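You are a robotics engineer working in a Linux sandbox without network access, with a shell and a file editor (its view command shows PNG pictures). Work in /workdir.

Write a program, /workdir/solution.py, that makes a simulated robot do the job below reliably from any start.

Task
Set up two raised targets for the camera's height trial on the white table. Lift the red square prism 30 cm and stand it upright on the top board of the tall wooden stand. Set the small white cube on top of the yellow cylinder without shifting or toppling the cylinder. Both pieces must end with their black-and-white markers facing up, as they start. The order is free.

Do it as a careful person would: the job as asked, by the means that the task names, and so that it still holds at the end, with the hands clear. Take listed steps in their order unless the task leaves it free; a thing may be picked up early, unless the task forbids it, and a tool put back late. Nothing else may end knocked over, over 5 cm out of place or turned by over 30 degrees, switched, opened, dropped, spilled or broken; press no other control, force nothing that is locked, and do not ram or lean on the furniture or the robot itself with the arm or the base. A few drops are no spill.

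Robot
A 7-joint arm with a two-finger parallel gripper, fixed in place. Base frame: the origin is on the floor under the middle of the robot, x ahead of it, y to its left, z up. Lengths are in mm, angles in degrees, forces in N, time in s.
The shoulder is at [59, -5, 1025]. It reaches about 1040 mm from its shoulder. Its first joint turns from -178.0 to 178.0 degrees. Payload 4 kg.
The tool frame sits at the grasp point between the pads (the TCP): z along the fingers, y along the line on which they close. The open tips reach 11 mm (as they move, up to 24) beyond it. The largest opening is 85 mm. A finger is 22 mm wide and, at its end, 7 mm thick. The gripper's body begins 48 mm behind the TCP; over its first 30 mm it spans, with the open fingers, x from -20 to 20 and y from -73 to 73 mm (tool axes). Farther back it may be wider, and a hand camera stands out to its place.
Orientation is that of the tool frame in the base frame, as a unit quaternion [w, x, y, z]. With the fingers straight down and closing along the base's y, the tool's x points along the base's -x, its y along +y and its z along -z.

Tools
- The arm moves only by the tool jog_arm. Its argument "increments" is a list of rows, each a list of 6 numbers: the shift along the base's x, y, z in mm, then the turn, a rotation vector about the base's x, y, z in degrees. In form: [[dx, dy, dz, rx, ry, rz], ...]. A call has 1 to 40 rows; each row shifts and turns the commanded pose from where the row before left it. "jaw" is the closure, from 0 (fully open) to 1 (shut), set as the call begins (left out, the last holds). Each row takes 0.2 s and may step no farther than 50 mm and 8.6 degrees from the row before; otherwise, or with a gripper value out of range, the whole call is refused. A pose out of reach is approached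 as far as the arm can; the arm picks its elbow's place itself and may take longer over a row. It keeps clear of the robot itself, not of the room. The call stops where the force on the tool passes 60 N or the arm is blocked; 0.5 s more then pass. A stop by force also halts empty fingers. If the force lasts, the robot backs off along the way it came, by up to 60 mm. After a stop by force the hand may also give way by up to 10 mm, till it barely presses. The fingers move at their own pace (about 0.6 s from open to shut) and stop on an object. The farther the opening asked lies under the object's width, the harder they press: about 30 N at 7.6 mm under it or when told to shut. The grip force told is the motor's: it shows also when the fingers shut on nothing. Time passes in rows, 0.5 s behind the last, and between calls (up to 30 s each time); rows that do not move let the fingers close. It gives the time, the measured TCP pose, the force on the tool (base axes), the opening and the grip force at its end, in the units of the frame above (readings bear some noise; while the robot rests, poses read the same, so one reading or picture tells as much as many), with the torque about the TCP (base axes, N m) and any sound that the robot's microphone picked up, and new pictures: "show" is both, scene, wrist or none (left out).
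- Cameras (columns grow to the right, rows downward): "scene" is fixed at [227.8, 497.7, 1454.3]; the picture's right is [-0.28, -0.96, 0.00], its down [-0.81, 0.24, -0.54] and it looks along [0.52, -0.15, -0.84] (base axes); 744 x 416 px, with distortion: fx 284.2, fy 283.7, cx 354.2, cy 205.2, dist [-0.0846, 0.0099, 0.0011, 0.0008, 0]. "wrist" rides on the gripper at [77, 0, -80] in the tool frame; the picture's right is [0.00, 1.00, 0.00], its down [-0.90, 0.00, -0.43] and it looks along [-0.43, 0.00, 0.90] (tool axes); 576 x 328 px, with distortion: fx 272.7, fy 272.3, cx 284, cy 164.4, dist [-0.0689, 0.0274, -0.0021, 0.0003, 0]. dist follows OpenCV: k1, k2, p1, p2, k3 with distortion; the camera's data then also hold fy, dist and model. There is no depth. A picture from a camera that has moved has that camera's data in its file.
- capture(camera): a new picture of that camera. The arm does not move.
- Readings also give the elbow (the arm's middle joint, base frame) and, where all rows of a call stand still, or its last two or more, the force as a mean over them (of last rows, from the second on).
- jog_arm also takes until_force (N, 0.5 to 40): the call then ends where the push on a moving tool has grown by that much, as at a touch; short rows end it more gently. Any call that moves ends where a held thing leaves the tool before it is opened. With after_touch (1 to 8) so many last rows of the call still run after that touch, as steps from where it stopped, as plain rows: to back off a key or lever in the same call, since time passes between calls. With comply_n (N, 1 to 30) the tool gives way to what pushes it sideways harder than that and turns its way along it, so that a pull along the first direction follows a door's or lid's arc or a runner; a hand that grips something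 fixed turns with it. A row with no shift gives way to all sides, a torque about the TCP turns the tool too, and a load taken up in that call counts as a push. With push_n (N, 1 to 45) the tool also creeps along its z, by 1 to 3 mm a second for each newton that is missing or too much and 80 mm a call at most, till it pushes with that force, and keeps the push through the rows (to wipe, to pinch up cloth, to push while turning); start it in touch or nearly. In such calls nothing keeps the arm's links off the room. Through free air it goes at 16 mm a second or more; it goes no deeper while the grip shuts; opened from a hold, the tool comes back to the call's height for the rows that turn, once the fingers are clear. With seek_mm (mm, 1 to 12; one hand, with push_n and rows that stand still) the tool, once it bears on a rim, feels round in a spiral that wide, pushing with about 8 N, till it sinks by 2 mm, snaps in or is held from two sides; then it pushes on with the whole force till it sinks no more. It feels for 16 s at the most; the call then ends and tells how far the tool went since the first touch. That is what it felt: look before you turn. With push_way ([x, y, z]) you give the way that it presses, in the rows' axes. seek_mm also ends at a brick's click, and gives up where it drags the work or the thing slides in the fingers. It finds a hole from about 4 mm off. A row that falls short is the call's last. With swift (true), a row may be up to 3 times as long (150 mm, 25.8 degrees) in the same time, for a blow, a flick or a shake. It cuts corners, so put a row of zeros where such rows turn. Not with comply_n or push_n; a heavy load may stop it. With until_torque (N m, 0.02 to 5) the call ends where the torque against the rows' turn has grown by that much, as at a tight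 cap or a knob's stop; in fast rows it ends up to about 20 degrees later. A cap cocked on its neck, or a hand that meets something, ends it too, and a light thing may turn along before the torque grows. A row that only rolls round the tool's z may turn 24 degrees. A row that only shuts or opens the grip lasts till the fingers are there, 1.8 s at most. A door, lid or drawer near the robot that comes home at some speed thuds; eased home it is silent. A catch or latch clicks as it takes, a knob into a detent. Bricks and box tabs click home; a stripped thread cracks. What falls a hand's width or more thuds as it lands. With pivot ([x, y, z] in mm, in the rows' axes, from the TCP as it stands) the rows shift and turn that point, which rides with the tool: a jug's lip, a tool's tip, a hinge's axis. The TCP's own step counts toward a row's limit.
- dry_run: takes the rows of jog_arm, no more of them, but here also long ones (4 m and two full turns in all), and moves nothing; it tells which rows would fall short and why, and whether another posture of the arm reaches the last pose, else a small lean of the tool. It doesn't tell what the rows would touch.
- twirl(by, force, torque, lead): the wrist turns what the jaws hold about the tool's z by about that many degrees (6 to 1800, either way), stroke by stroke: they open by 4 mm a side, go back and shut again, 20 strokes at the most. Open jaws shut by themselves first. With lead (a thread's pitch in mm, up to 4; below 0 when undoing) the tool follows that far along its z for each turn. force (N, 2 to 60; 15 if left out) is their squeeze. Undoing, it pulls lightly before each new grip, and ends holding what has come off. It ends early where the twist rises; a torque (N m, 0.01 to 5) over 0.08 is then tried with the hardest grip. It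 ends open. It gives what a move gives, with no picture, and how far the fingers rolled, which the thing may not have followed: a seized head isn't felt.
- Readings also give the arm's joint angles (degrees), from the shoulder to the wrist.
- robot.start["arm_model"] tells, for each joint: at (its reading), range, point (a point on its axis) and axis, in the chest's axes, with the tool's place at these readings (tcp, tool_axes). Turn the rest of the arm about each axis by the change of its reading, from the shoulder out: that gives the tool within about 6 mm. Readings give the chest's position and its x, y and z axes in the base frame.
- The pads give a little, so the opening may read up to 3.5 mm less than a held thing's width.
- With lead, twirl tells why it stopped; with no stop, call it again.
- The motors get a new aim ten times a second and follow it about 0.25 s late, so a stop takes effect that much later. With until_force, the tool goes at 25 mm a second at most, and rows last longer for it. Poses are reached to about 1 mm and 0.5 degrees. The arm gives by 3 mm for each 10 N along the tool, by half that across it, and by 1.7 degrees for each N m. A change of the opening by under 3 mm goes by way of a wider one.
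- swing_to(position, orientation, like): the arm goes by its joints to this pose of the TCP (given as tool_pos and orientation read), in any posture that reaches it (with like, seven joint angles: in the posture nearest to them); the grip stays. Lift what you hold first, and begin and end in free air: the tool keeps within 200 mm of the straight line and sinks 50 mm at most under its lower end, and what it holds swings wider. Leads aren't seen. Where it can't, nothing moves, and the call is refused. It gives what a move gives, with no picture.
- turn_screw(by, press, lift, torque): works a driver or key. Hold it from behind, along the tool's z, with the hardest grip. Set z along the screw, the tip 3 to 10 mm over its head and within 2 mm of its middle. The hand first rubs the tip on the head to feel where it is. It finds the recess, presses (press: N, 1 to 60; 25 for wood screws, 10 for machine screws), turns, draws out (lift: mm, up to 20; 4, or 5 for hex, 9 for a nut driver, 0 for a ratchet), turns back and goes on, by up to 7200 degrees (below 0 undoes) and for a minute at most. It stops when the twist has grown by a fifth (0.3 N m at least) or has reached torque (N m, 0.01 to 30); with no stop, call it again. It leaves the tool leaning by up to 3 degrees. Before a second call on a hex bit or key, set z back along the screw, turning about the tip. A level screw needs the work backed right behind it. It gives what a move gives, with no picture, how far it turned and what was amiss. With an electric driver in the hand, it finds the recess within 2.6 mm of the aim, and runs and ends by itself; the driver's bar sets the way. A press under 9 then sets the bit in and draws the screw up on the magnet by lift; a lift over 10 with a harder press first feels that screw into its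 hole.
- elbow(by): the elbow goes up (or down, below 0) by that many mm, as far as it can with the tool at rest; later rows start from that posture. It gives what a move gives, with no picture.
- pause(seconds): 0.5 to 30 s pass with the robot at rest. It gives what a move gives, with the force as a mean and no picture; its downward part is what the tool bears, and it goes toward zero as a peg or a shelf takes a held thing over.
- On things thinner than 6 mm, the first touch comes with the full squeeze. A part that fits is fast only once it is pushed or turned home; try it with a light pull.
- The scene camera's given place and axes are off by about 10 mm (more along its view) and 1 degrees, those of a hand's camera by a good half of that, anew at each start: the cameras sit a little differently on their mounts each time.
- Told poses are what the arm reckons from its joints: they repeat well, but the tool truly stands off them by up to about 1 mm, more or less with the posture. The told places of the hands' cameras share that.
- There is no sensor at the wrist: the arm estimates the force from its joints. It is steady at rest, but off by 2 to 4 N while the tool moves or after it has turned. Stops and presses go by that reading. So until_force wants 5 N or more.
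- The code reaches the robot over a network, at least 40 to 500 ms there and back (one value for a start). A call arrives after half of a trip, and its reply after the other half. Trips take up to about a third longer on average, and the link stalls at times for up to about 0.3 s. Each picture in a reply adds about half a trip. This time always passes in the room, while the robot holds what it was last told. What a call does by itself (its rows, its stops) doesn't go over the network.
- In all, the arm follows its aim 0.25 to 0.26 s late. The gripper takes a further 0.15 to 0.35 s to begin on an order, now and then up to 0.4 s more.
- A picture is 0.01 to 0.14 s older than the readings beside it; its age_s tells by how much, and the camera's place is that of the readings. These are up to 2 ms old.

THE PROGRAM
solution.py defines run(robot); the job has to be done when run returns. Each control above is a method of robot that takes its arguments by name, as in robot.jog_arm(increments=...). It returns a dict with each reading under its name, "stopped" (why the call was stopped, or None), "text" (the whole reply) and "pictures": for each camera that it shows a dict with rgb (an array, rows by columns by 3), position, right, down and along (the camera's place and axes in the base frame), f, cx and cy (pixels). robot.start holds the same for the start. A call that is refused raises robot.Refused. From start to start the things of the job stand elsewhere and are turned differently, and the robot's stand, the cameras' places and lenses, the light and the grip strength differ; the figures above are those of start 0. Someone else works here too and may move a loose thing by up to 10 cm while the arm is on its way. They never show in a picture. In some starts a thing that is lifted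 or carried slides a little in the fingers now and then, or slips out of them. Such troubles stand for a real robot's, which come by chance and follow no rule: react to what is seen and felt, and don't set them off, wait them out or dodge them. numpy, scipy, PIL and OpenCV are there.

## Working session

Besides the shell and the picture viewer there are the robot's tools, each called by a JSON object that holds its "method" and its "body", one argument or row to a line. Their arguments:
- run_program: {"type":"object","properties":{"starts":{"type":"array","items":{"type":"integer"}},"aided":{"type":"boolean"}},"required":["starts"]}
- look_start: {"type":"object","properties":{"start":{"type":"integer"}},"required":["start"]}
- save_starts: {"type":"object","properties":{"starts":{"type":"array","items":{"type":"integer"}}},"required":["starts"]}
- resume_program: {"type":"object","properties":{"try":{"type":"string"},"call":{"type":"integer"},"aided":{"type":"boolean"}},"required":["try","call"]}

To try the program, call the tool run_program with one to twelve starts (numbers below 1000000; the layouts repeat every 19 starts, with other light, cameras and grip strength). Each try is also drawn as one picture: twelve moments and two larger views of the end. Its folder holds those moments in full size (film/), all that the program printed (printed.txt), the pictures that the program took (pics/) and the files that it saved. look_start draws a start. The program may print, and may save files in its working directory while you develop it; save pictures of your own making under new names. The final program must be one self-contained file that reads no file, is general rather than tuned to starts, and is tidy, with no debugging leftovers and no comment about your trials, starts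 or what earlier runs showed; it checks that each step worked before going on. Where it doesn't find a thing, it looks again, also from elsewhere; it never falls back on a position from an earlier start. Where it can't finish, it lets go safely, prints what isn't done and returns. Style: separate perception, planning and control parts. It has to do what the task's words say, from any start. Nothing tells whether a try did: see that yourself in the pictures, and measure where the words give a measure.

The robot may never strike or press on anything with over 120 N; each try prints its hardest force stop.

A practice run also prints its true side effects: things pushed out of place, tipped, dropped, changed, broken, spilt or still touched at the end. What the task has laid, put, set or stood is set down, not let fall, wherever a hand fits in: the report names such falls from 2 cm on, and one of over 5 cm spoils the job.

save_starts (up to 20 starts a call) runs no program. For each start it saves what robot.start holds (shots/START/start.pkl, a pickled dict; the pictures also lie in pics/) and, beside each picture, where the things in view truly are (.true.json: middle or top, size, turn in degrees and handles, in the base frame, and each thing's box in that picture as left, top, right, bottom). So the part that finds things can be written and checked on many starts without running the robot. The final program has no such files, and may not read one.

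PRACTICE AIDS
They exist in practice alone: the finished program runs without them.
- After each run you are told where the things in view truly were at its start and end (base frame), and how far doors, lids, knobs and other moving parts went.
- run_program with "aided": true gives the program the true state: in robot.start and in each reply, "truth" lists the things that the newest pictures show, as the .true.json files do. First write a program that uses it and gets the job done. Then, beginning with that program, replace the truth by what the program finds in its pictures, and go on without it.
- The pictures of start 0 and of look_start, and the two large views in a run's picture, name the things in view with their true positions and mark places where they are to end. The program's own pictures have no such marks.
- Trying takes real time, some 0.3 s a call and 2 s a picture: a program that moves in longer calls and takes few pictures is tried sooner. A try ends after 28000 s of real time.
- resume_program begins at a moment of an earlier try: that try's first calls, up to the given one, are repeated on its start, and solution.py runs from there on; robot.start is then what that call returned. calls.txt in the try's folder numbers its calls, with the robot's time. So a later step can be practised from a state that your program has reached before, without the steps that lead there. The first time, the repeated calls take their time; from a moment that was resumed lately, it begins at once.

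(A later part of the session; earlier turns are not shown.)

```bash
cd /workdir && cat src/e_plan.py
```

```text
# ======================================================================================
# Planning
# ======================================================================================

OPEN_GAP = 85.0
FINGERS_DOWN = np.diag([1.0, -1.0, -1.0])
MAST = (frame(position=np.array([-40.0, 193.0, 1200.0])), np.array([28.0, 28.0, 500.0]), True)
HOVER = 30.0
CARRY_HEIGHTS = (40.0, 90.0, 150.0, 225.0, 285.0, 335.0)


def tool_pose(position, heading, pitch, roll=0.0):
    """Fingers pitched from straight down toward the heading, with the hand camera on that side."""
    return frame(turn("z", heading) @ turn("x", roll) @ turn("y", -pitch) @ FINGERS_DOWN, position)


def tool_angles(tool):
    """The heading, pitch and roll of a tool pose."""
    heading, roll, pitch = Rotation.from_matrix(tool[:3, :3] @ FINGERS_DOWN).as_euler("ZXY", degrees=True)
    return heading, -pitch, roll


@lru_cache(maxsize=None)
def hand_spheres(gap):
    """Spheres (x, y, z, radius) in the tool frame that cover fingers, gripper, cameras and wrist."""
    y, tip = gap / 2, 11 + 0.3 * (OPEN_GAP - gap)
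    side = [(x, y + 3.5, tip - z, 3.6) for x in (-7.5, 0, 7.5) for z in (4, 12, 20, 28)]
    side += [(x, y + out, tip - z, 8) for x in (-6, 6) for out, z in ((8, 22), (12, 33), (18, 43))]
    side += [(x, y + 23, tip - 53, 8) for x in (-12, 0, 12)]
    side += [(x, 63, z, 10) for x in (-6, 6) for z in (-58, -72, -86)]
    side += [(x, out, z, 12) for x in (-8, 8) for out in (7, 22, 42) for z in (-61, -78)]
    side += [(0, 30, -95, 20), (58, 28, -168, 26)]
    middle = [(0, 0, -105, 36), (82, 0, -91, 31), (50, 0, -120, 20), (58, 0, -168, 26)]
    middle += [(0, 0, z, 42) for z in (-135, -160, -185, -210)] + [(0, 0, z, 52) for z in (-245, -280, -310)]
    return np.array(side + [(x, -out, z, r) for x, out, z, r in side] + middle, float)


@lru_cache(maxsize=None)
def surface_points(piece):
    grid = np.array(list(itertools.product(*(np.linspace(-h, h, int(h / 8) + 2) for h in piece.half))))
    return grid[(np.abs(grid) >= piece.half - 1e-6).any(1)]


class Kinematics:
    """The arm with its elbow up, good enough to tell easy poses from hard ones."""

    def __init__(self, start):
        model = start["arm_model"]
        joints, tcp = np.array(model["point"]), np.array(model["tcp"])
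        self.shoulder = np.array([joints[0, 0], joints[0, 1], joints[1, 2]]) + start["chest position"]
        self.upper_arm, self.forearm, self.hand = np.linalg.norm(
            [joints[3] - joints[1], joints[5] - joints[3], tcp - joints[5]], axis=1)

    def azimuth(self, point):
        return bearing(point - self.shoulder)

    def radius(self, point):
        return np.linalg.norm((point - self.shoulder)[..., :2], axis=-1)

    def point_at(self, azimuth, radius, z):
        return self.shoulder + radius * direction(azimuth) + UP * (z - self.shoulder[2])

    def elbow_and_wrist(self, tools):
        wrist = tools[:, :3, 3] - self.hand * tools[:, :3, 2]
        span = np.linalg.norm(wrist - self.shoulder, axis=1, keepdims=True)
        toward = (wrist - self.shoulder) / span
        above = UP - toward * toward[:, 2:]
        above /= np.linalg.norm(above, axis=1, keepdims=True) + 1e-9
        cosine = np.clip((self.upper_arm ** 2 + span ** 2 - self.forearm ** 2) / (2 * self.upper_arm * span), -1, 1)
        return self.shoulder + self.upper_arm * (cosine * toward + np.sqrt(1 - cosine ** 2) * above), wrist

    def strain(self, tools):
        """Zero for easy poses, more near the joints' ends or a straight wrist, infinite out of reach."""
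        def angle(sine, cosine):
            return np.abs(np.degrees(np.arctan2(sine.sum(1), cosine.sum(1))))

        def beyond(value, easy, limit):
            share = np.maximum((value - easy) / (limit - easy), 0)
            return np.where(share > 1, np.inf, share ** 2)

        elbow, wrist = self.elbow_and_wrist(tools)
        x, z = tools[:, :3, 0], tools[:, :3, 2]
        forearm = (wrist - elbow) / (np.linalg.norm(wrist - elbow, axis=1, keepdims=True) + 1e-9)
        side = np.cross(UP, wrist - self.shoulder) / (self.radius(wrist)[:, None] + 1e-9)
        straight = np.cross(z, np.cross(forearm, z))
        span = np.linalg.norm(wrist - self.shoulder, axis=1) / (self.upper_arm + self.forearm)
        wrist_turn = angle(z * side, z * np.cross(side, forearm))
        wrist_bend = np.degrees(np.arccos(np.clip((z * forearm).sum(1), -1, 1)))
        wrist_roll = angle(np.cross(straight, x) * z, straight * x)
        return (beyond(span, 0.92, 0.985) + beyond(span, 0.46, 0.365) + beyond(self.radius(wrist), 200, 110)
                + beyond(wrist_turn, 65, 125) + beyond(wrist_bend, 95, 112) + beyond(wrist_bend, 28, 10)
                + beyond(wrist_roll, 100, 160))


@dataclass
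class Load:
    """A held piece and its pose in the tool frame."""
    piece: Piece
    grip: np.ndarray


@dataclass
class Pick:
    route: list
    grasp: np.ndarray
    load: Load


@dataclass
class Place:
    route: list
    goal: np.ndarray


@dataclass
class Task:
    """Poses that a piece could be set down in, with their costs."""
    goals: np.ndarray
    costs: np.ndarray
    final: bool


class Planner:
    """Chooses poses and routes. A route is a list of tool poses, its corners."""

    def __init__(self, world, start, confirm):
        self.world = world
        self.arm = Kinematics(start)
        self.confirm = confirm
        self.camera = View(start["pictures"]["wrist"])
        self.camera_in_tool = np.linalg.inv(read_pose(start)) @ self.camera.told

    # ---- clearance and routes

    def clearance(self, tools, load=None, ignore=None):
        """The least distance of hand, arm and load from the things, per tool pose."""
        spheres = hand_spheres(load.piece.width if load else OPEN_GAP)
        elbow, wrist = self.arm.elbow_and_wrist(tools)
        share = np.linspace(0, 1, 7)[None, :, None]
        links = np.concatenate([(1 - share) * start + share * elbow[:, None]
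                                for start in (self.arm.shoulder, wrist[:, None])], 1)
        points = np.concatenate([apply(tools, spheres[:, :3]), links], 1)
        radii = np.concatenate([spheres[:, 3], np.full(links.shape[1], 52.0)])
        without = load.piece if load else ignore
        room = np.minimum(self.world.room_at(points, without), distance_to(MAST, points))
        if self.world.table is not None:
            room = np.minimum(room, points[..., 2] - self.world.table + 5)
        room = (room - radii).min(1)
        if load:
            carried = apply(tools @ load.grip, surface_points(load.piece))
            room = np.minimum(room, self.world.room_at(carried, without).min(1))
        return room

    def trace(self, start, end, step=15.0):
        """Poses after start up to end; long legs bend round the robot and never overwind the wrist."""
        def coordinates(tool):
            heading, pitch, roll = tool_angles(tool)
            azimuth = self.arm.azimuth(tool[:3, 3])
            return np.array([azimuth, self.arm.radius(tool[:3, 3]), tool[2, 3], wrap(heading - azimuth), pitch, roll])

        a, b = coordinates(start), coordinates(end)
        change, straight = np.abs(b - a), distance(start, end) < 230
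        length = np.linalg.norm([np.radians(change[0]) * max(a[1], b[1]), change[1], change[2]])
        turning = np.linalg.norm([abs(b[0] + b[3] - a[0] - a[3]), change[4], change[5]])
        poses = []
        for share in np.linspace(0, 1, int(max(length / step, turning / min(7.5, step / 4))) + 2)[1:]:
            azimuth, radius, z, twist, pitch, roll = a + share * (b - a)
            position = (start[:3, 3] + share * (end[:3, 3] - start[:3, 3]) if straight
                        else self.arm.point_at(azimuth, radius, z))
            poses.append(tool_pose(position, azimuth + twist, pitch, roll))
        return poses

    def is_clear(self, route, load=None, margin=20.0, ignore=None):
        """Whether a route is in reach and keeps the margin; near its ends it may be as tight as they are."""
        tools = np.array([route[0]] + [p for a, b in zip(route, route[1:]) for p in self.trace(a, b)])
        from_ends = np.linalg.norm(tools[:, None, :3, 3] - tools[[0, -1], :3, 3], axis=-1)
        strain = self.arm.strain(tools)
        if not np.isfinite(strain[-1]) or not np.isfinite(strain[np.argmax(np.isfinite(strain)):]).all():
            return False
        room = self.clearance(tools, load, ignore)
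        needed = np.minimum(margin, (room[[0, -1]] - 2 + 0.03 * from_ends).min(1))
        return bool((room >= needed).all())

    def route(self, start, end, load=None):
        """A clear route between two poses in free air, or None."""
        if self.is_clear([start, end], load):
            return [start, end]

        def raised(tool, z, radius=None):
            heading, pitch, roll = tool_angles(tool)
            if radius is None:
                return shifted(tool, UP * max(z - tool[2, 3], 0))
            azimuth = self.arm.azimuth(tool[:3, 3])
            return tool_pose(self.arm.point_at(azimuth, radius, max(z, tool[2, 3])), azimuth, 30.0)

        top = max(start[2, 3], end[2, 3])
        levels = [z for z in (top, top + 60, top + 130, top + 210, top + 300) if z < self.arm.shoulder[2] + 360]
        backed = shifted(start, -70 * start[:3, 2])
        for radius, z, first in itertools.product((None, 480, 380), levels or [top], (start, backed)):
            for vias in ([raised(first, z, radius)], [raised(end, z, radius)],
                         [raised(first, z, radius), raised(end, z, radius)],
                         [raised(first, z), raised(first, z, radius), raised(end, z, radius), raised(end, z)]):
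                route = without_repeats([start, first, *vias, end])
                if self.is_clear(route, load):
                    return route
        return None

    # ---- where to look from

    def survey_poses(self, azimuths):
        """High poses that look at the near and the far part of the table by turns."""
        rings = itertools.cycle([(460, 250, 50.0, -8.0), (390, 230, 24.0, 8.0)])
        return [tool_pose(self.arm.point_at(azimuth, radius, self.arm.shoulder[2] + height), azimuth + twist, pitch)
                for azimuth, (radius, height, pitch, twist) in zip(azimuths, rings)]

    def view_route(self, start, point, twist=0.0, pitch=42.0, span=330.0):
        """A route to a pose, as near to the wished one as can be, whose camera looks at the point."""
        options = []
        for d_twist, d_pitch, d_span in itertools.product((0, -20, 20, -45, 45), (0, -10, 10, -22, 22), (0, -60, 70, -130, 150)):
            tool = tool_pose(np.zeros(3), self.arm.azimuth(point) + twist + d_twist, pitch + d_pitch)
            aim = apply(tool @ self.camera_in_tool, np.array([[0.0, -0.08, 1.0]]) * (span + d_span))[0]
            options.append((shifted(tool, point - aim), abs(d_twist) / 30 + abs(d_pitch) / 15 + abs(d_span) / 90))
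        tools, costs = (np.array(part) for part in zip(*options))
        costs = costs + self.arm.strain(tools) + np.where(self.clearance(tools) > 35, 0, np.inf)
        if self.world.table is not None:
            costs += np.where(tools[:, 2, 3] > self.world.table + 120, 0, np.inf)
        for index in cheapest(costs, 12):
            route = self.route(start, tools[index])
            if route and self.confirm(route):
                return route
        return None

    def marker_in_view(self, piece, grip, margin):
        """Whether the hand camera sees the marker of a piece at this pose in the tool frame."""
        self.camera.pose = self.camera_in_tool @ self.world.mount
        corners = apply(grip, np.column_stack([SQUARE * piece.marker_side / 2, np.full(4, piece.height / 2)]))
        sight = self.camera.pose[:3, 3] - corners.mean(0)
        return grip[:3, 2] @ sight > 0.4 * np.linalg.norm(sight) and self.camera.shows(corners, margin).all()

    # ---- what to do with a piece

    def tasks(self, piece, pose):
        """The target first; else a free spot with the marker a quarter turn further up, or just better placed."""
        level = marker_level(pose)
        final = [self.final_task(piece)] if level == 0 else []
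        return final + [self.table_task(piece, to, pose) for to in (level - 1, level) if to >= 0]

    def final_task(self, piece):
        middle = self.world.target(piece) + UP * piece.height / 2
        goals = spread_poses(middle[None], [turn("z", yaw) for yaw in range(0, 360, 10)])
        return Task(goals, np.zeros(len(goals)), True)

    def table_task(self, piece, level, origin):
        """Roomy spots between places where things have stood, with the piece handy for the next grasp."""
        known = np.array(self.world.table_points)
        spots = grid_around(np.append(known.mean(0), self.world.table + 40), 480, 40)
        spots = spots[Delaunay(known, qhull_options="QJ").find_simplex(spots[:, :2]) >= 0]
        spots = np.vstack([spots, [*origin[:2, 3], self.world.table + 40]])
        room = np.minimum(self.world.room_at(spots, piece), self.world.room_at(spots + UP * 240, piece))
        costs = (np.maximum(190 - room, 0) / 35 + np.abs(self.arm.radius(spots) - 510) / 60
                 + np.linalg.norm(spots - origin[:3, 3], axis=1) / 300)
        goals, goal_costs = [], []
        for index in np.argsort(costs)[:8]:
            for yaw, roll in itertools.product(range(-180, 180, 15), range(0, 360, 90) if level == 1 else [0]):
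                rotation = turn("z", self.arm.azimuth(spots[index]) + yaw) @ turn("y", 90 * level) @ turn("z", roll)
                goal = frame(rotation, spots[index])
                goal[2, 3] = self.world.table + reach_down(piece, goal)
                goals.append(goal)
                goal_costs.append(costs[index] + (max(abs(yaw) - 60, 0) / 15 if level == 1 else 0))
        return Task(np.array(goals), np.array(goal_costs), False)

    def grasps(self, piece, pose):
        """Tool poses with the pads flat on two faces that are clear and in reach, and their costs."""
        tools, costs = [], []
        standing = marker_level(pose) == 0
        for axis, sign in itertools.product(range(3), (1, -1)):
            closing = sign * pose[:3, axis]
            if abs(closing[2]) > 0.45 or piece.half[axis] > OPEN_GAP / 2:
                continue
            top, other = sorted({0, 1, 2} - {axis}, key=lambda k: -abs(pose[2, k]))
            up = pose[:3, top] * np.sign(pose[2, top])
            ahead = np.cross(up, closing)
            backs = (14, 8, 0, -8) if piece.half[other] < 50 else (50, 25, 0, -25, -50)
            pitches = (*range(10, 66, 5), 0) if standing else range(-50, 66, 8)
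            for pitch, depth, back in itertools.product(pitches, (17, 22, 27), backs):
                rotation = np.column_stack([ahead, closing, -up]) @ turn("y", pitch)
                tool = frame(rotation, pose[:3, 3] + (piece.half[top] - depth) * up - back * ahead)
                cost = (27 - depth) / 14 + (abs(back - 4) / 30 if standing else abs(back) / 80)
                if standing:
                    cost += abs(pitch - 42) / 30 + 2.0 * (not self.marker_in_view(piece, np.linalg.inv(tool) @ pose, 20))
                tools.append(tool)
                costs.append(cost)
        if not tools:
            return np.empty((0, 4, 4)), np.empty(0)
        tools = np.array(tools)
        costs = np.array(costs) + self.arm.strain(tools)
        tools, costs = tools[np.isfinite(costs)], costs[np.isfinite(costs)]
        hand = hand_spheres(OPEN_GAP)
        fit = (distance_to((pose, piece.half, False), apply(tools, hand[:, :3])) - hand[:, 3]).min(1)
        room = self.clearance(tools, ignore=piece)
        costs += (np.maximum(22 - room, 0) / 10) ** 2 + np.maximum(9 - fit, 0) / 5
        good = (room > 3) & (fit > 4)
        return tools[good], costs[good]

    def approach(self, piece, pose, grasp):
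        """A pose from which the hand sees the piece and can go straight to the grasp, or None."""
        back = -direction(tool_angles(grasp)[0])
        offsets = [UP * 75 + back * 35, UP * 85, UP * 45 + back * 65, -grasp[:3, 2] * 80, UP * 55, -grasp[:3, 2] * 55]
        for offset in offsets if marker_level(pose) == 0 else offsets[3::2] + offsets[:3]:
            ready = shifted(grasp, offset)
            seen = marker_level(pose) != 0 or self.marker_in_view(piece, np.linalg.inv(ready) @ pose, 20)
            if seen and self.clearance(ready[None])[0] > 8 and self.is_clear([ready, grasp], margin=8):
                return ready
        return None

    def pick(self, start, piece):
        """The cheapest way to pick a piece up so that it can also be set down: (pick, task), or None."""
        pose = self.world.poses[piece]
        grasps, costs = self.grasps(piece, pose)
        for task in self.tasks(piece, pose):
            loads = [Load(piece, np.linalg.inv(grasp) @ pose) for grasp in grasps]
            totals = costs + [np.min(self.goal_costs(load, task)) for load in loads]
            tried = []
            for index in cheapest(totals, 400):
                grasp, load = grasps[index], loads[index]
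                if len(tried) > 30 or sum(angle_between(grasp, other) < 8 for other in tried) >= 2:
                    continue
                tried.append(grasp)
                ready = self.approach(piece, pose, grasp)
                route = ready is not None and self.route(start, ready)
                lifted = route and self.lift(grasp, load)
                if lifted and self.place(lifted[-1], load, task, route + lifted):
                    return Pick(route, grasp, load), task
        return None

    def lift(self, grasp, load):
        """A route from the grasp up to where the piece hangs free, or None."""
        back = -direction(tool_angles(grasp)[0])
        for offset in (0.0, 20.0, -20.0):
            route = [grasp, shifted(grasp, UP * CARRY_HEIGHTS[0] + back * offset)]
            if self.is_clear(route, load, margin=8):
                return route
        return None

    def goal_costs(self, load, task):
        tools = task.goals @ np.linalg.inv(load.grip)
        costs = task.costs + self.arm.strain(tools) + self.arm.strain(shifted(tools, UP * HOVER))
        return costs + np.where((np.abs(tools[:, 2, 1]) < 0.3) & (tools[:, 2, 2] < 0.35), 0, np.inf)

    def place(self, start, load, task, before=()):
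        """The cheapest goal of a task and a route to the pose that the hand looks at it from, or None."""
        tools = task.goals @ np.linalg.inv(load.grip)
        costs = self.goal_costs(load, task) + [angle_between(start, tool) / 200 for tool in tools]
        near = cheapest(costs, 80)
        if not near:
            return None
        room = np.minimum(self.clearance(tools[near], ignore=load.piece) + 5,
                          self.clearance(shifted(tools[near], UP * HOVER), load))
        costs = costs[near] + np.where(room > 8, (np.maximum(24 - room, 0) / 10) ** 2, np.inf)
        options = []
        for rank in cheapest(costs, 14):
            goal, tool = task.goals[near[rank]], tools[near[rank]]
            hover = shifted(tool, UP * HOVER)
            lookout = self.lookout(hover, load) if task.final else hover
            route = lookout is not None and self.retreat(tool, load.piece, goal) and self.carry(start, lookout, load)
            if route:
                height = (route[min(1, len(route) - 1)] @ load.grip)[2, 3] - self.world.table
                options.append((costs[rank] + height / 150, Place(route, goal), [hover, tool]))
            if len(options) == 4:
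                break
        for _, place, finish in sorted(options, key=lambda option: option[0]):
            if self.confirm(without_repeats([*before, *place.route, *finish])):
                return place
        return None

    def lookout(self, hover, load):
        """A pose short of the target from which the camera sees it past the held piece, or None."""
        heading, pitch, _ = tool_angles(hover)
        eye = (hover @ self.camera_in_tool)[:3, 3] - self.world.target(load.piece)
        ideal = eye[2] * np.tan(np.radians(np.clip(pitch - 8, 10, 50))) + eye @ direction(heading)
        ideal = max(ideal, 180.0 if load.piece is PRISM else 105.0)
        for extra, aside in ((0, 0), (0, 25), (0, -25), (-25, 0), (0, 50), (0, -50)):
            lookout = shifted(hover, -(ideal + extra) * direction(heading + aside))
            if self.clearance(lookout[None], load)[0] > 18 and self.is_clear([lookout, hover], load):
                return lookout
        return None

    def carry(self, start, end, load):
        """The lowest clear route for a held piece, so that a slip does the least harm, or None."""
        def at_height(tool, height):
            piece = tool @ load.grip
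            hanging = max(reach_down(load.piece, piece), turning * np.linalg.norm(load.piece.half))
            return shifted(tool, UP * (self.world.table + height + hanging - piece[2, 3]))

        turning = abs(tool_angles(start)[1] - tool_angles(end)[1]) > 15
        for height in CARRY_HEIGHTS:
            first, last = at_height(start, height), at_height(end, height)
            first = start if first[2, 3] < start[2, 3] + 5 else first
            last = end if abs(last[2, 3] - end[2, 3]) < 15 else last
            routes = [[start, first, last, end]]
            routes += [[start, first, self.bent(first, last, by), last, end] for by in (-70, 70, -140)]
            for route in map(without_repeats, routes):
                if self.is_clear(route, load):
                    return route
        return self.route(start, end, load)

    def bent(self, start, end, outward):
        """The middle of a leg, moved away from the robot."""
        poses = self.trace(start, end)
        middle = poses[(len(poses) - 1) // 2]
        return shifted(middle, outward * direction(self.arm.azimuth(middle[:3, 3])))

    def retreat(self, tool, piece, pose):
        """A route for the opened hand away from a piece at this pose, or None."""
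        before = self.world.poses.get(piece)
        self.world.poses[piece] = pose
        ready = self.approach(piece, pose, tool)
        self.world.poses.pop(piece)
        if before is not None:
            self.world.poses[piece] = before
        return None if ready is None else [tool, ready]


def marker_level(pose):
    """0 for a marker that faces up, 1 sideways, 2 down."""
    return int(round(tilt(pose) / 90))


def cheapest(costs, count):
    return [index for index in np.argsort(costs)[:count] if np.isfinite(costs[index])]


def without_repeats(route):
    kept = [route[0]]
    for pose in route[1:]:
        if distance(pose, kept[-1]) > 0.05 or angle_between(pose, kept[-1]) > 0.05:
            kept.append(pose)
    return kept
```

```bash
cd /workdir && cat src/f_control.py src/g_job.py src/z_dev.py; cat g.py
```

```text
# ======================================================================================
# Control
# ======================================================================================

FREE_STEP, CARRY_STEP, SLOW_STEP, TOUCH_STEP = 36.0, 24.0, 10.0, 1.0
STILL = [0.0] * 6


class Dropped(Setback):
    """The held piece has left the fingers."""


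def read_pose(reply):
    w, x, y, z = reply["orientation"]
    return frame(Rotation.from_quat([x, y, z, w]).as_matrix(), np.array(reply["tool_pos"], float))


def rows_along(poses):
    """The jog rows that lead through a list of poses."""
    return [[*map(float, b[:3, 3] - a[:3, 3]),
             *map(float, Rotation.from_matrix(b[:3, :3] @ a[:3, :3].T).as_rotvec(degrees=True))]
            for a, b in zip(poses, poses[1:])]


class Arm:
    """Runs routes and works the gripper; a stop or a lost load raises a Setback."""

    def __init__(self, robot):
        self.robot = robot
        self.reply = robot.start
        self.load = None
        self.trace = None

    @property
    def pose(self):
        return read_pose(self.reply)

    @property
    def gap(self):
        return self.reply["finger_gap"]

    def jog(self, rows, **options):
        """Run rows; returns why they stopped, or None."""
        for first in range(0, len(rows), 40):
            self.reply = self.robot.jog_arm(increments=rows[first:first + 40], **options)
            self.check_load()
            if self.reply["stopped"]:
                return self.reply["stopped"]
        return None

    def check_load(self):
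        if self.load and (self.gap < 0.6 * self.load.piece.width or "left the tool" in (self.reply["stopped"] or "")):
            raise Dropped(f"the {self.load.piece.name} left the fingers")

    def follow(self, route, step=None, **options):
        """Go from the present pose through the corners of a route that begins there."""
        step = step or (CARRY_STEP if self.load else FREE_STEP)
        corners, rows = [self.pose, *route[1:]], []
        for start, end in zip(corners, corners[1:]):
            rows += ([STILL] if rows else []) + rows_along([start, *self.trace(start, end, step)])
        stop = self.jog(rows, **options)
        if stop:
            raise Setback(f"the arm stopped: {stop}")
        if distance(self.pose, corners[-1]) > 8 or angle_between(self.pose, corners[-1]) > 4:
            raise Setback("the arm fell short of its aim")

    def can_follow(self, route):
        """Ask the robot whether it reaches every pose of a route."""
        corners = [self.pose, *route[1:]]
        for step in (60.0, 120.0, 240.0):
            poses = [corners[0]] + [p for a, b in zip(corners, corners[1:]) for p in self.trace(a, b, step)]
            if len(poses) <= 41:
                break
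        keep = np.unique(np.linspace(0, len(poses) - 1, 41).round().astype(int))
        try:
            reply = self.robot.dry_run(increments=rows_along([poses[k] for k in keep]) or [STILL])
        except self.robot.Refused:
            return False
        return "fall short" not in reply["text"]

    def unwind(self, height):
        """Rise to a height, then turn the hand till its camera is on the side away from the robot."""
        rise, spin = max(height - self.pose[2, 3], 0.0), -self.reply["joint angles"][6]
        up, around = int(rise / FREE_STEP) + 1, int(abs(spin) / 8) + 1
        stop = self.jog([[0, 0, rise / up, 0, 0, 0]] * up + [STILL] + [[0, 0, 0, 0, 0, spin / around]] * around, jaw=0.0)
        if stop:
            raise Setback(f"the arm stopped: {stop}")

    def picture(self, camera="wrist"):
        self.reply = {**self.reply, **self.robot.capture(camera=camera)}
        self.check_load()
        return View(self.reply["pictures"][camera])

    def grip(self, load):
        self.jog([STILL], jaw=1.0)
        if not load.piece.width - 14 < self.gap < load.piece.width + 5:
            self.release()
            raise Setback(f"the fingers did not close on the {load.piece.name}")
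        self.load = load

    def release(self):
        self.load = None
        self.jog([STILL], jaw=0.0)
        if self.gap < OPEN_GAP - 5:
            self.jog([STILL] * 3, jaw=0.0)

    def lower_to_touch(self, depth):
        """Sink slowly by up to that depth; returns whether the load met something."""
        return self.jog([[0, 0, -TOUCH_STEP, 0, 0, 0]] * int(depth / TOUCH_STEP + 1), until_force=6.0) is not None


# ======================================================================================
# The job
# ======================================================================================

MAX_ROUNDS = 24
SWEEP = (-80.0, 92.0)


class Job:
    def __init__(self, robot):
        self.arm = Arm(robot)
        self.world = World()
        self.plan = Planner(self.world, robot.start, self.arm.can_follow)
        self.arm.trace = self.plan.trace
        self.views = []
        self.last_seen = {}
        self.done = set()

    def run(self):
        """Returns the pieces that are not in place."""
        todo = [PRISM, CUBE]
        for _ in range(MAX_ROUNDS):
            try:
                if self.world.stand is None:
                    self.survey()
                if not todo:
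                    self.done = {piece for piece in (CUBE, PRISM) if self.locate(piece) and self.world.in_place(piece)}
                    todo = [piece for piece in (PRISM, CUBE) if piece not in self.done]
                    if not todo:
                        break
                if self.advance(todo[0]):
                    self.done.add(todo.pop(0))
            except Setback as setback:
                print(f"Setback: {setback}.")
                self.recover(setback)
                if isinstance(setback, NoWay):
                    todo = todo[1:] + todo[:1]
        self.park()
        return [piece for piece in (PRISM, CUBE) if piece not in self.done]

    # ---- looking

    def look(self):
        view = self.arm.picture()
        sightings = self.world.observe(view, held=self.arm.load and self.arm.load.piece)
        self.last_seen.update({piece: pose[:3, 3] for piece, pose in self.world.poses.items()})
        self.views = self.views[-11:] + [view]
        return sightings

    def look_at(self, point, **wishes):
        """Returns the sightings, or None if the hand can't get a view of the point."""
        route = self.plan.view_route(self.arm.pose, point, **wishes)
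        if not route:
            return None
        self.arm.follow(route)
        return self.look()

    def sweep(self, low, high):
        """Look over a range of azimuths from above; returns the views and the pieces seen."""
        count = int(np.ceil((high - low) / 24)) + 1
        azimuths = np.linspace(low, high, max(count, 4))
        if self.plan.arm.azimuth(self.arm.pose[:3, 3]) > (low + high) / 2:
            azimuths = azimuths[::-1]
        views, seen = [], set()
        for tool in self.plan.survey_poses(azimuths):
            route = self.plan.clearance(tool[None])[0] > 25 and self.plan.route(self.arm.pose, tool)
            if route and self.arm.can_follow(route):
                self.arm.follow(route)
                seen.update(self.look())
                views.append(self.views[-1])
        return views, seen

    def table_range(self):
        """The azimuths under which the scene camera or the hand has seen the things."""
        points = list(self.last_seen.values())
        if self.world.stand is not None:
            points.append(self.world.stand[:3, 3])
        else:
            scene = self.arm.picture("scene")
            tops = [(s.as_level(np.eye(4))[0], piece) for piece, s in sight_markers(scene).items()]
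            points += [top for top, _ in tops]
            stand = fit_stand([scene], np.median([top[2] - piece.height for top, piece in tops])) if tops else None
            points += [] if stand is None else [stand[:3, 3]]
        if not points:
            return SWEEP
        azimuths = self.plan.arm.azimuth(np.array(points))
        return np.clip([azimuths.min() - 8, azimuths.max() + 12], *SWEEP)

    def survey(self):
        """Find the stand and the pieces, and calibrate the hand camera on the way."""
        low, high = self.table_range()
        if not self.views:
            self.arm.unwind(self.plan.arm.shoulder[2] + 175)
        views, _ = self.sweep(low, high)
        if not (self.world.find_stand(views) and all(piece in self.world.poses for piece in (PRISM, CUBE, CYLINDER))):
            views += self.sweep(*SWEEP)[0]
            if not self.world.find_stand(views):
                raise Setback("the stand was not found")

    def locate(self, piece):
        """Get a fresh pose of a piece, from further views and a sweep if need be; returns whether it has one."""
        views = []
        if piece in self.last_seen:
            if self.inspect(piece, self.last_seen[piece], views):
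                return True
            if self.find_fallen(piece, views, self.last_seen[piece], 200):
                return True
        self.world.moved(piece)
        for azimuths in (self.table_range(), SWEEP):
            more, seen = self.sweep(*azimuths)
            if piece in seen and self.inspect(piece, self.last_seen[piece], []):
                return True
            if self.find_fallen(piece, more, self.last_seen.get(piece, self.world.stand[:3, 3]), 120 if piece in seen else 600):
                return True
        return False

    def inspect(self, piece, point, views):
        """Look at a place from up to three sides; returns whether the piece stands there, marker up."""
        for twist, pitch in ((0, 42), (50, 45), (-50, 45)):
            sightings = self.look_at(point, twist=twist, pitch=pitch, span=350.0 if twist else 330.0)
            if sightings is None:
                continue
            views.append(self.views[-1])
            if piece in sightings:
                point = self.world.poses[piece][:3, 3]
                if tilt(self.world.poses[piece]) < (1 if twist == 0 else 25) and sightings[piece].pixels > 17:
                    return True
        return False

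    def find_fallen(self, piece, views, near, radius):
        """Find a fallen piece in these views, then fix its pose with views aimed at it."""
        if piece is CYLINDER or not views:
            return False
        if piece in self.world.poses and marker_level(self.world.poses[piece]) == 1:
            near = self.world.poses[piece][:3, 3]
        if not self.world.find_fallen(piece, views, near, radius):
            return False
        point = self.last_seen[piece] = self.world.poses[piece][:3, 3]
        closer = []
        for twist, pitch in ((-45, 30), (0, 20), (45, 30)):
            if self.look_at(point, twist=twist, pitch=pitch, span=290.0) is not None:
                closer.append(self.views[-1])
        return self.world.find_fallen(piece, views[-3:] + closer, point, 30)

    # ---- moving one piece

    def advance(self, piece):
        """Move a piece to its target, or else a step nearer to that; returns whether it is in place."""
        if piece is CUBE and CYLINDER not in self.world.poses and not self.locate(CYLINDER):
            raise NoWay("the yellow cylinder was not found")
        if not self.locate(piece):
            raise NoWay(f"the {piece.name} was not found")
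        if self.world.in_place(piece):
            return True
        task = self.pick(piece)
        self.place(task)
        if piece not in self.look():
            return False
        return self.world.in_place(piece)

    def pick(self, piece):
        """Grasp a piece and lift it; returns the task that the grasp was chosen for."""
        for _ in range(4):
            planned = self.world.poses[piece]
            choice = self.plan.pick(self.arm.pose, piece)
            if not choice:
                raise NoWay(f"no clear grasp on the {piece.name}")
            pick, task = choice
            self.arm.follow(pick.route)
            pose = self.check_piece(piece, planned)
            grasp = pose @ np.linalg.inv(pick.load.grip)
            unchanged = distance(pose, planned) < 8 and angle_between(pose, planned) < 6
            if unchanged and self.plan.clearance(grasp[None], ignore=piece)[0] > 2:
                break
        else:
            raise Setback(f"the {piece.name} keeps changing place")
        ready = self.arm.pose
        try:
            self.arm.follow([ready, grasp], SLOW_STEP, until_force=14.0)
            if self.plan.marker_in_view(piece, pick.load.grip, 14):
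                now = self.check_piece(piece, pose)
                if distance(now, pose) > 7 or angle_between(now, pose) > 6:
                    raise Setback(f"the {piece.name} is not between the fingers")
            self.arm.grip(pick.load)
        except Setback:
            self.arm.follow([self.arm.pose, ready], SLOW_STEP)
            raise
        self.world.open_tracks.pop(piece, None)
        self.arm.follow(self.plan.lift(grasp, pick.load) or [grasp, shifted(grasp, UP * CARRY_HEIGHTS[0])], SLOW_STEP)
        return task

    def check_piece(self, piece, pose):
        """The pose of a piece as seen from here, where it was last known at this pose."""
        sightings = self.look()
        if marker_level(pose) == 0:
            if piece not in sightings:
                raise Setback(f"the {piece.name} is no longer where it was")
            return self.world.poses[piece]
        self.world.poses[piece] = pose
        fit = prism_fit if piece is PRISM else cube_fit
        if piece not in sightings and fit(self.views[-1], pose[None], 8.0)[0] < 0.15:
            raise Setback(f"the {piece.name} is no longer where it was")
        return pose

    def check_grip(self):
        """Look, and measure anew how the piece sits in the hand if its marker shows."""
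        load, sightings = self.arm.load, self.look()
        if load.piece in sightings:
            load.grip = sightings[load.piece].in_grip(self.world.mount, self.arm.pose, load.grip)
        elif self.plan.marker_in_view(load.piece, load.grip, 14):
            load.measured = False
        return sightings

    def place(self, task):
        """Carry the held piece to a goal of the task and set it down."""
        load = self.arm.load
        for _ in range(5):
            place = self.plan.place(self.arm.pose, load, task)
            if not place:
                raise Setback(f"no clear way to set the {load.piece.name} down")
            self.arm.follow(place.route)
            if not task.final:
                return self.set_down(place.goal)
            aimed = self.world.target(load.piece)
            if not self.find_target(load.piece):
                raise Setback(f"the place for the {load.piece.name} is not where it was")
            drift = self.world.target(load.piece) - aimed
            if np.linalg.norm(drift) < 20:
                return self.set_down(shifted(place.goal, drift))
            task = self.plan.final_task(load.piece)
        raise Setback(f"the place for the {load.piece.name} keeps moving")

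    def find_target(self, piece):
        """Look for the held piece's target past the piece, from further back if need be."""
        heading, start = tool_angles(self.arm.pose)[0], self.arm.pose
        for offset in (None, UP * 70 - 70 * direction(heading), UP * 70 + 110 * direction(heading + 120),
                       UP * 70 + 110 * direction(heading - 120)):
            if offset is not None:
                route = [self.arm.pose, shifted(start, offset)]
                if not (self.plan.is_clear(route, self.arm.load) and self.arm.can_follow(route)):
                    continue
                self.arm.follow(route)
            sightings = self.check_grip()
            if piece is PRISM and self.world.find_stand(self.views[-1:], self.world.target(piece)):
                return True
            if piece is CUBE and CYLINDER in sightings and tilt(self.world.poses[CYLINDER]) < 1:
                return True
        return False

    def set_down(self, goal):
        """Hover, correct for any slide in the fingers, sink till the piece bears, let go and back off."""
        load = self.arm.load

        def tool_at(height):
            return shifted(goal @ np.linalg.inv(load.grip), UP * height)

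        self.arm.follow([self.arm.pose, tool_at(HOVER)], 18.0)
        for _ in range(3):
            self.check_grip()
            seen = self.plan.marker_in_view(load.piece, load.grip, 4)
            slack = 7.0 if seen else 16.0
            self.arm.follow([self.arm.pose, tool_at(HOVER - 10), tool_at(slack)], 8.0)
            touched = self.arm.lower_to_touch(slack + (8 if seen else 14))
            self.check_grip()
            now = self.arm.pose @ load.grip
            if touched and now[2, 3] - goal[2, 3] < (4 if seen else 14) and angle_between(now, goal) < 8:
                break
            self.arm.follow([self.arm.pose, shifted(self.arm.pose, UP * (goal[2, 3] + HOVER - now[2, 3]))], SLOW_STEP)
        else:
            raise Setback(f"the {load.piece.name} did not come to rest where it should")
        self.arm.release()
        self.world.moved(load.piece, frame(goal[:3, :3], np.append(now[:2, 3], goal[2, 3])))
        self.last_seen[load.piece] = goal[:3, 3]
        tool = self.arm.pose
        self.arm.follow(self.plan.retreat(tool, load.piece, goal) or [tool, shifted(tool, -70 * tool[:3, 2])], 14.0)

    # ---- getting out of trouble

    def recover(self, setback):
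        """Get the hand empty and open, with anything held set down on the table."""
        try:
            if self.arm.load and not isinstance(setback, Dropped):
                self.put_aside()
        except Setback as another:
            print(f"Setback: {another}.")
            setback = another
        if self.arm.load:
            piece, pose = self.arm.load.piece, self.arm.pose @ self.arm.load.grip
            self.arm.release()
            self.world.moved(piece)
            self.last_seen[piece] = np.append(pose[:2, 3], self.world.table + piece.width / 2)

    def put_aside(self):
        load = self.arm.load
        pose = self.arm.pose @ load.grip
        self.place(self.plan.table_task(load.piece, marker_level(pose), pose))

    def park(self):
        """Draw the hand back from the pieces."""
        azimuth = self.plan.arm.azimuth(self.arm.pose[:3, 3])
        tool = tool_pose(self.plan.arm.point_at(azimuth, 340, self.plan.arm.shoulder[2] + 230), azimuth, 24.0)
        route = self.plan.clearance(tool[None])[0] > 50 and self.plan.route(self.arm.pose, tool)
        if route and self.arm.can_follow(route):
            self.arm.follow(route)


def run(robot):
    missing = Job(robot).run()
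    for piece in missing:
        print(f"Not done: the {piece.name} is not in its place.")
    if not missing:
        print("Done: both pieces stand in their places, markers up.")


# ---------------- development wrapper
import pickle, time, traceback
_run = run
class _Spy:
    def __init__(self, robot):
        self._r = robot; self.start = robot.start; self.Refused = robot.Refused; self.log = [('start', {}, robot.start)]; self.last = {}
        self.n = 0
    def __getattr__(self, name):
        def call(**k):
            r = getattr(self._r, name)(**k); self.n += 1
            self.log.append((name, k, r))
            if name == 'dry_run':
                if 'fall short' in r['text']: print(self.n, '  dry:', r['text'][:200])
                return r
            import sys
            f = sys._getframe(1); names = []
            while f:
                if isinstance(f.f_locals.get('self'), Job): names.append(f.f_code.co_name)
                f = f.f_back
            if 'tool_pos' in r and name != 'capture':
                print(self.n, r['clock'], '/'.join(names[:2][::-1]), r['tool_pos'], np.round(tool_angles(read_pose(r))), np.round(r['joint angles']), r['finger_gap'], r['wrist_force'], r['stopped'] or '', r.get('sound', ''))
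            for t in r.get('truth', []):
                c = np.array(t.get('centre', t.get('top'))); key = t['name']
                if key in self.last and (np.linalg.norm(c - self.last[key]) > 1.8): print('      TRUTH', key, c, t.get('yaw'), t.get('tilt'))
                if key not in self.last or np.linalg.norm(c - self.last[key]) > 1.8: self.last[key] = c
            return r
        return call
def run(robot):
    np.set_printoptions(suppress=True, precision=1, linewidth=200)
    spy = _Spy(robot)
    _look = Job.look
    def look(self):
        s = _look(self); w = self.world
        print(spy.n, '   look', {p.name[0]: (w.poses[p][:3, 3].round(1).tolist(), round(float(tilt(w.poses[p]))), round(float(x.pixels))) for p, x in s.items() if p in w.poses}, 'tab', w.table and round(w.table, 1), w.mount[:3, 3], None if w.stand is None else w.stand[:2, 3])
        return s
    Job.look = look
    try:
        if 'DEV' in globals(): DEV(spy)
        else: _run(spy)
    except Exception: traceback.print_exc(file=__import__('sys').stdout); print('CRASH')
    finally:
        Job.look = _look
        print('cpu', round(time.process_time())); pickle.dump(spy.log, open('log.pkl', 'wb'))
import pickle,sys
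for d in sys.argv[1:]:
    L=pickle.load(open(d+'/log.pkl','rb')); o=[]; last=None
    for n,(name,k,r) in enumerate(L):
        if 'finger_gap' in r and r['finger_gap']<80:
            if last is None or abs(r['finger_gap']-last)>.3: o.append(f"{n}:{r['finger_gap']}/{r['grasp_force']}")
            last=r['finger_gap']
        elif 'finger_gap' in r and last is not None: last=None; o.append('|')
    print(d,' '.join(o)[:420])
    ks=set().union(*[r.keys() for _,_,r in L]); 
    for n,(name,k,r) in enumerate(L):
        for key in r:
            if 'sound' in key or 'heard' in key: print('  ',n,key,r[key])
print(ks)
```

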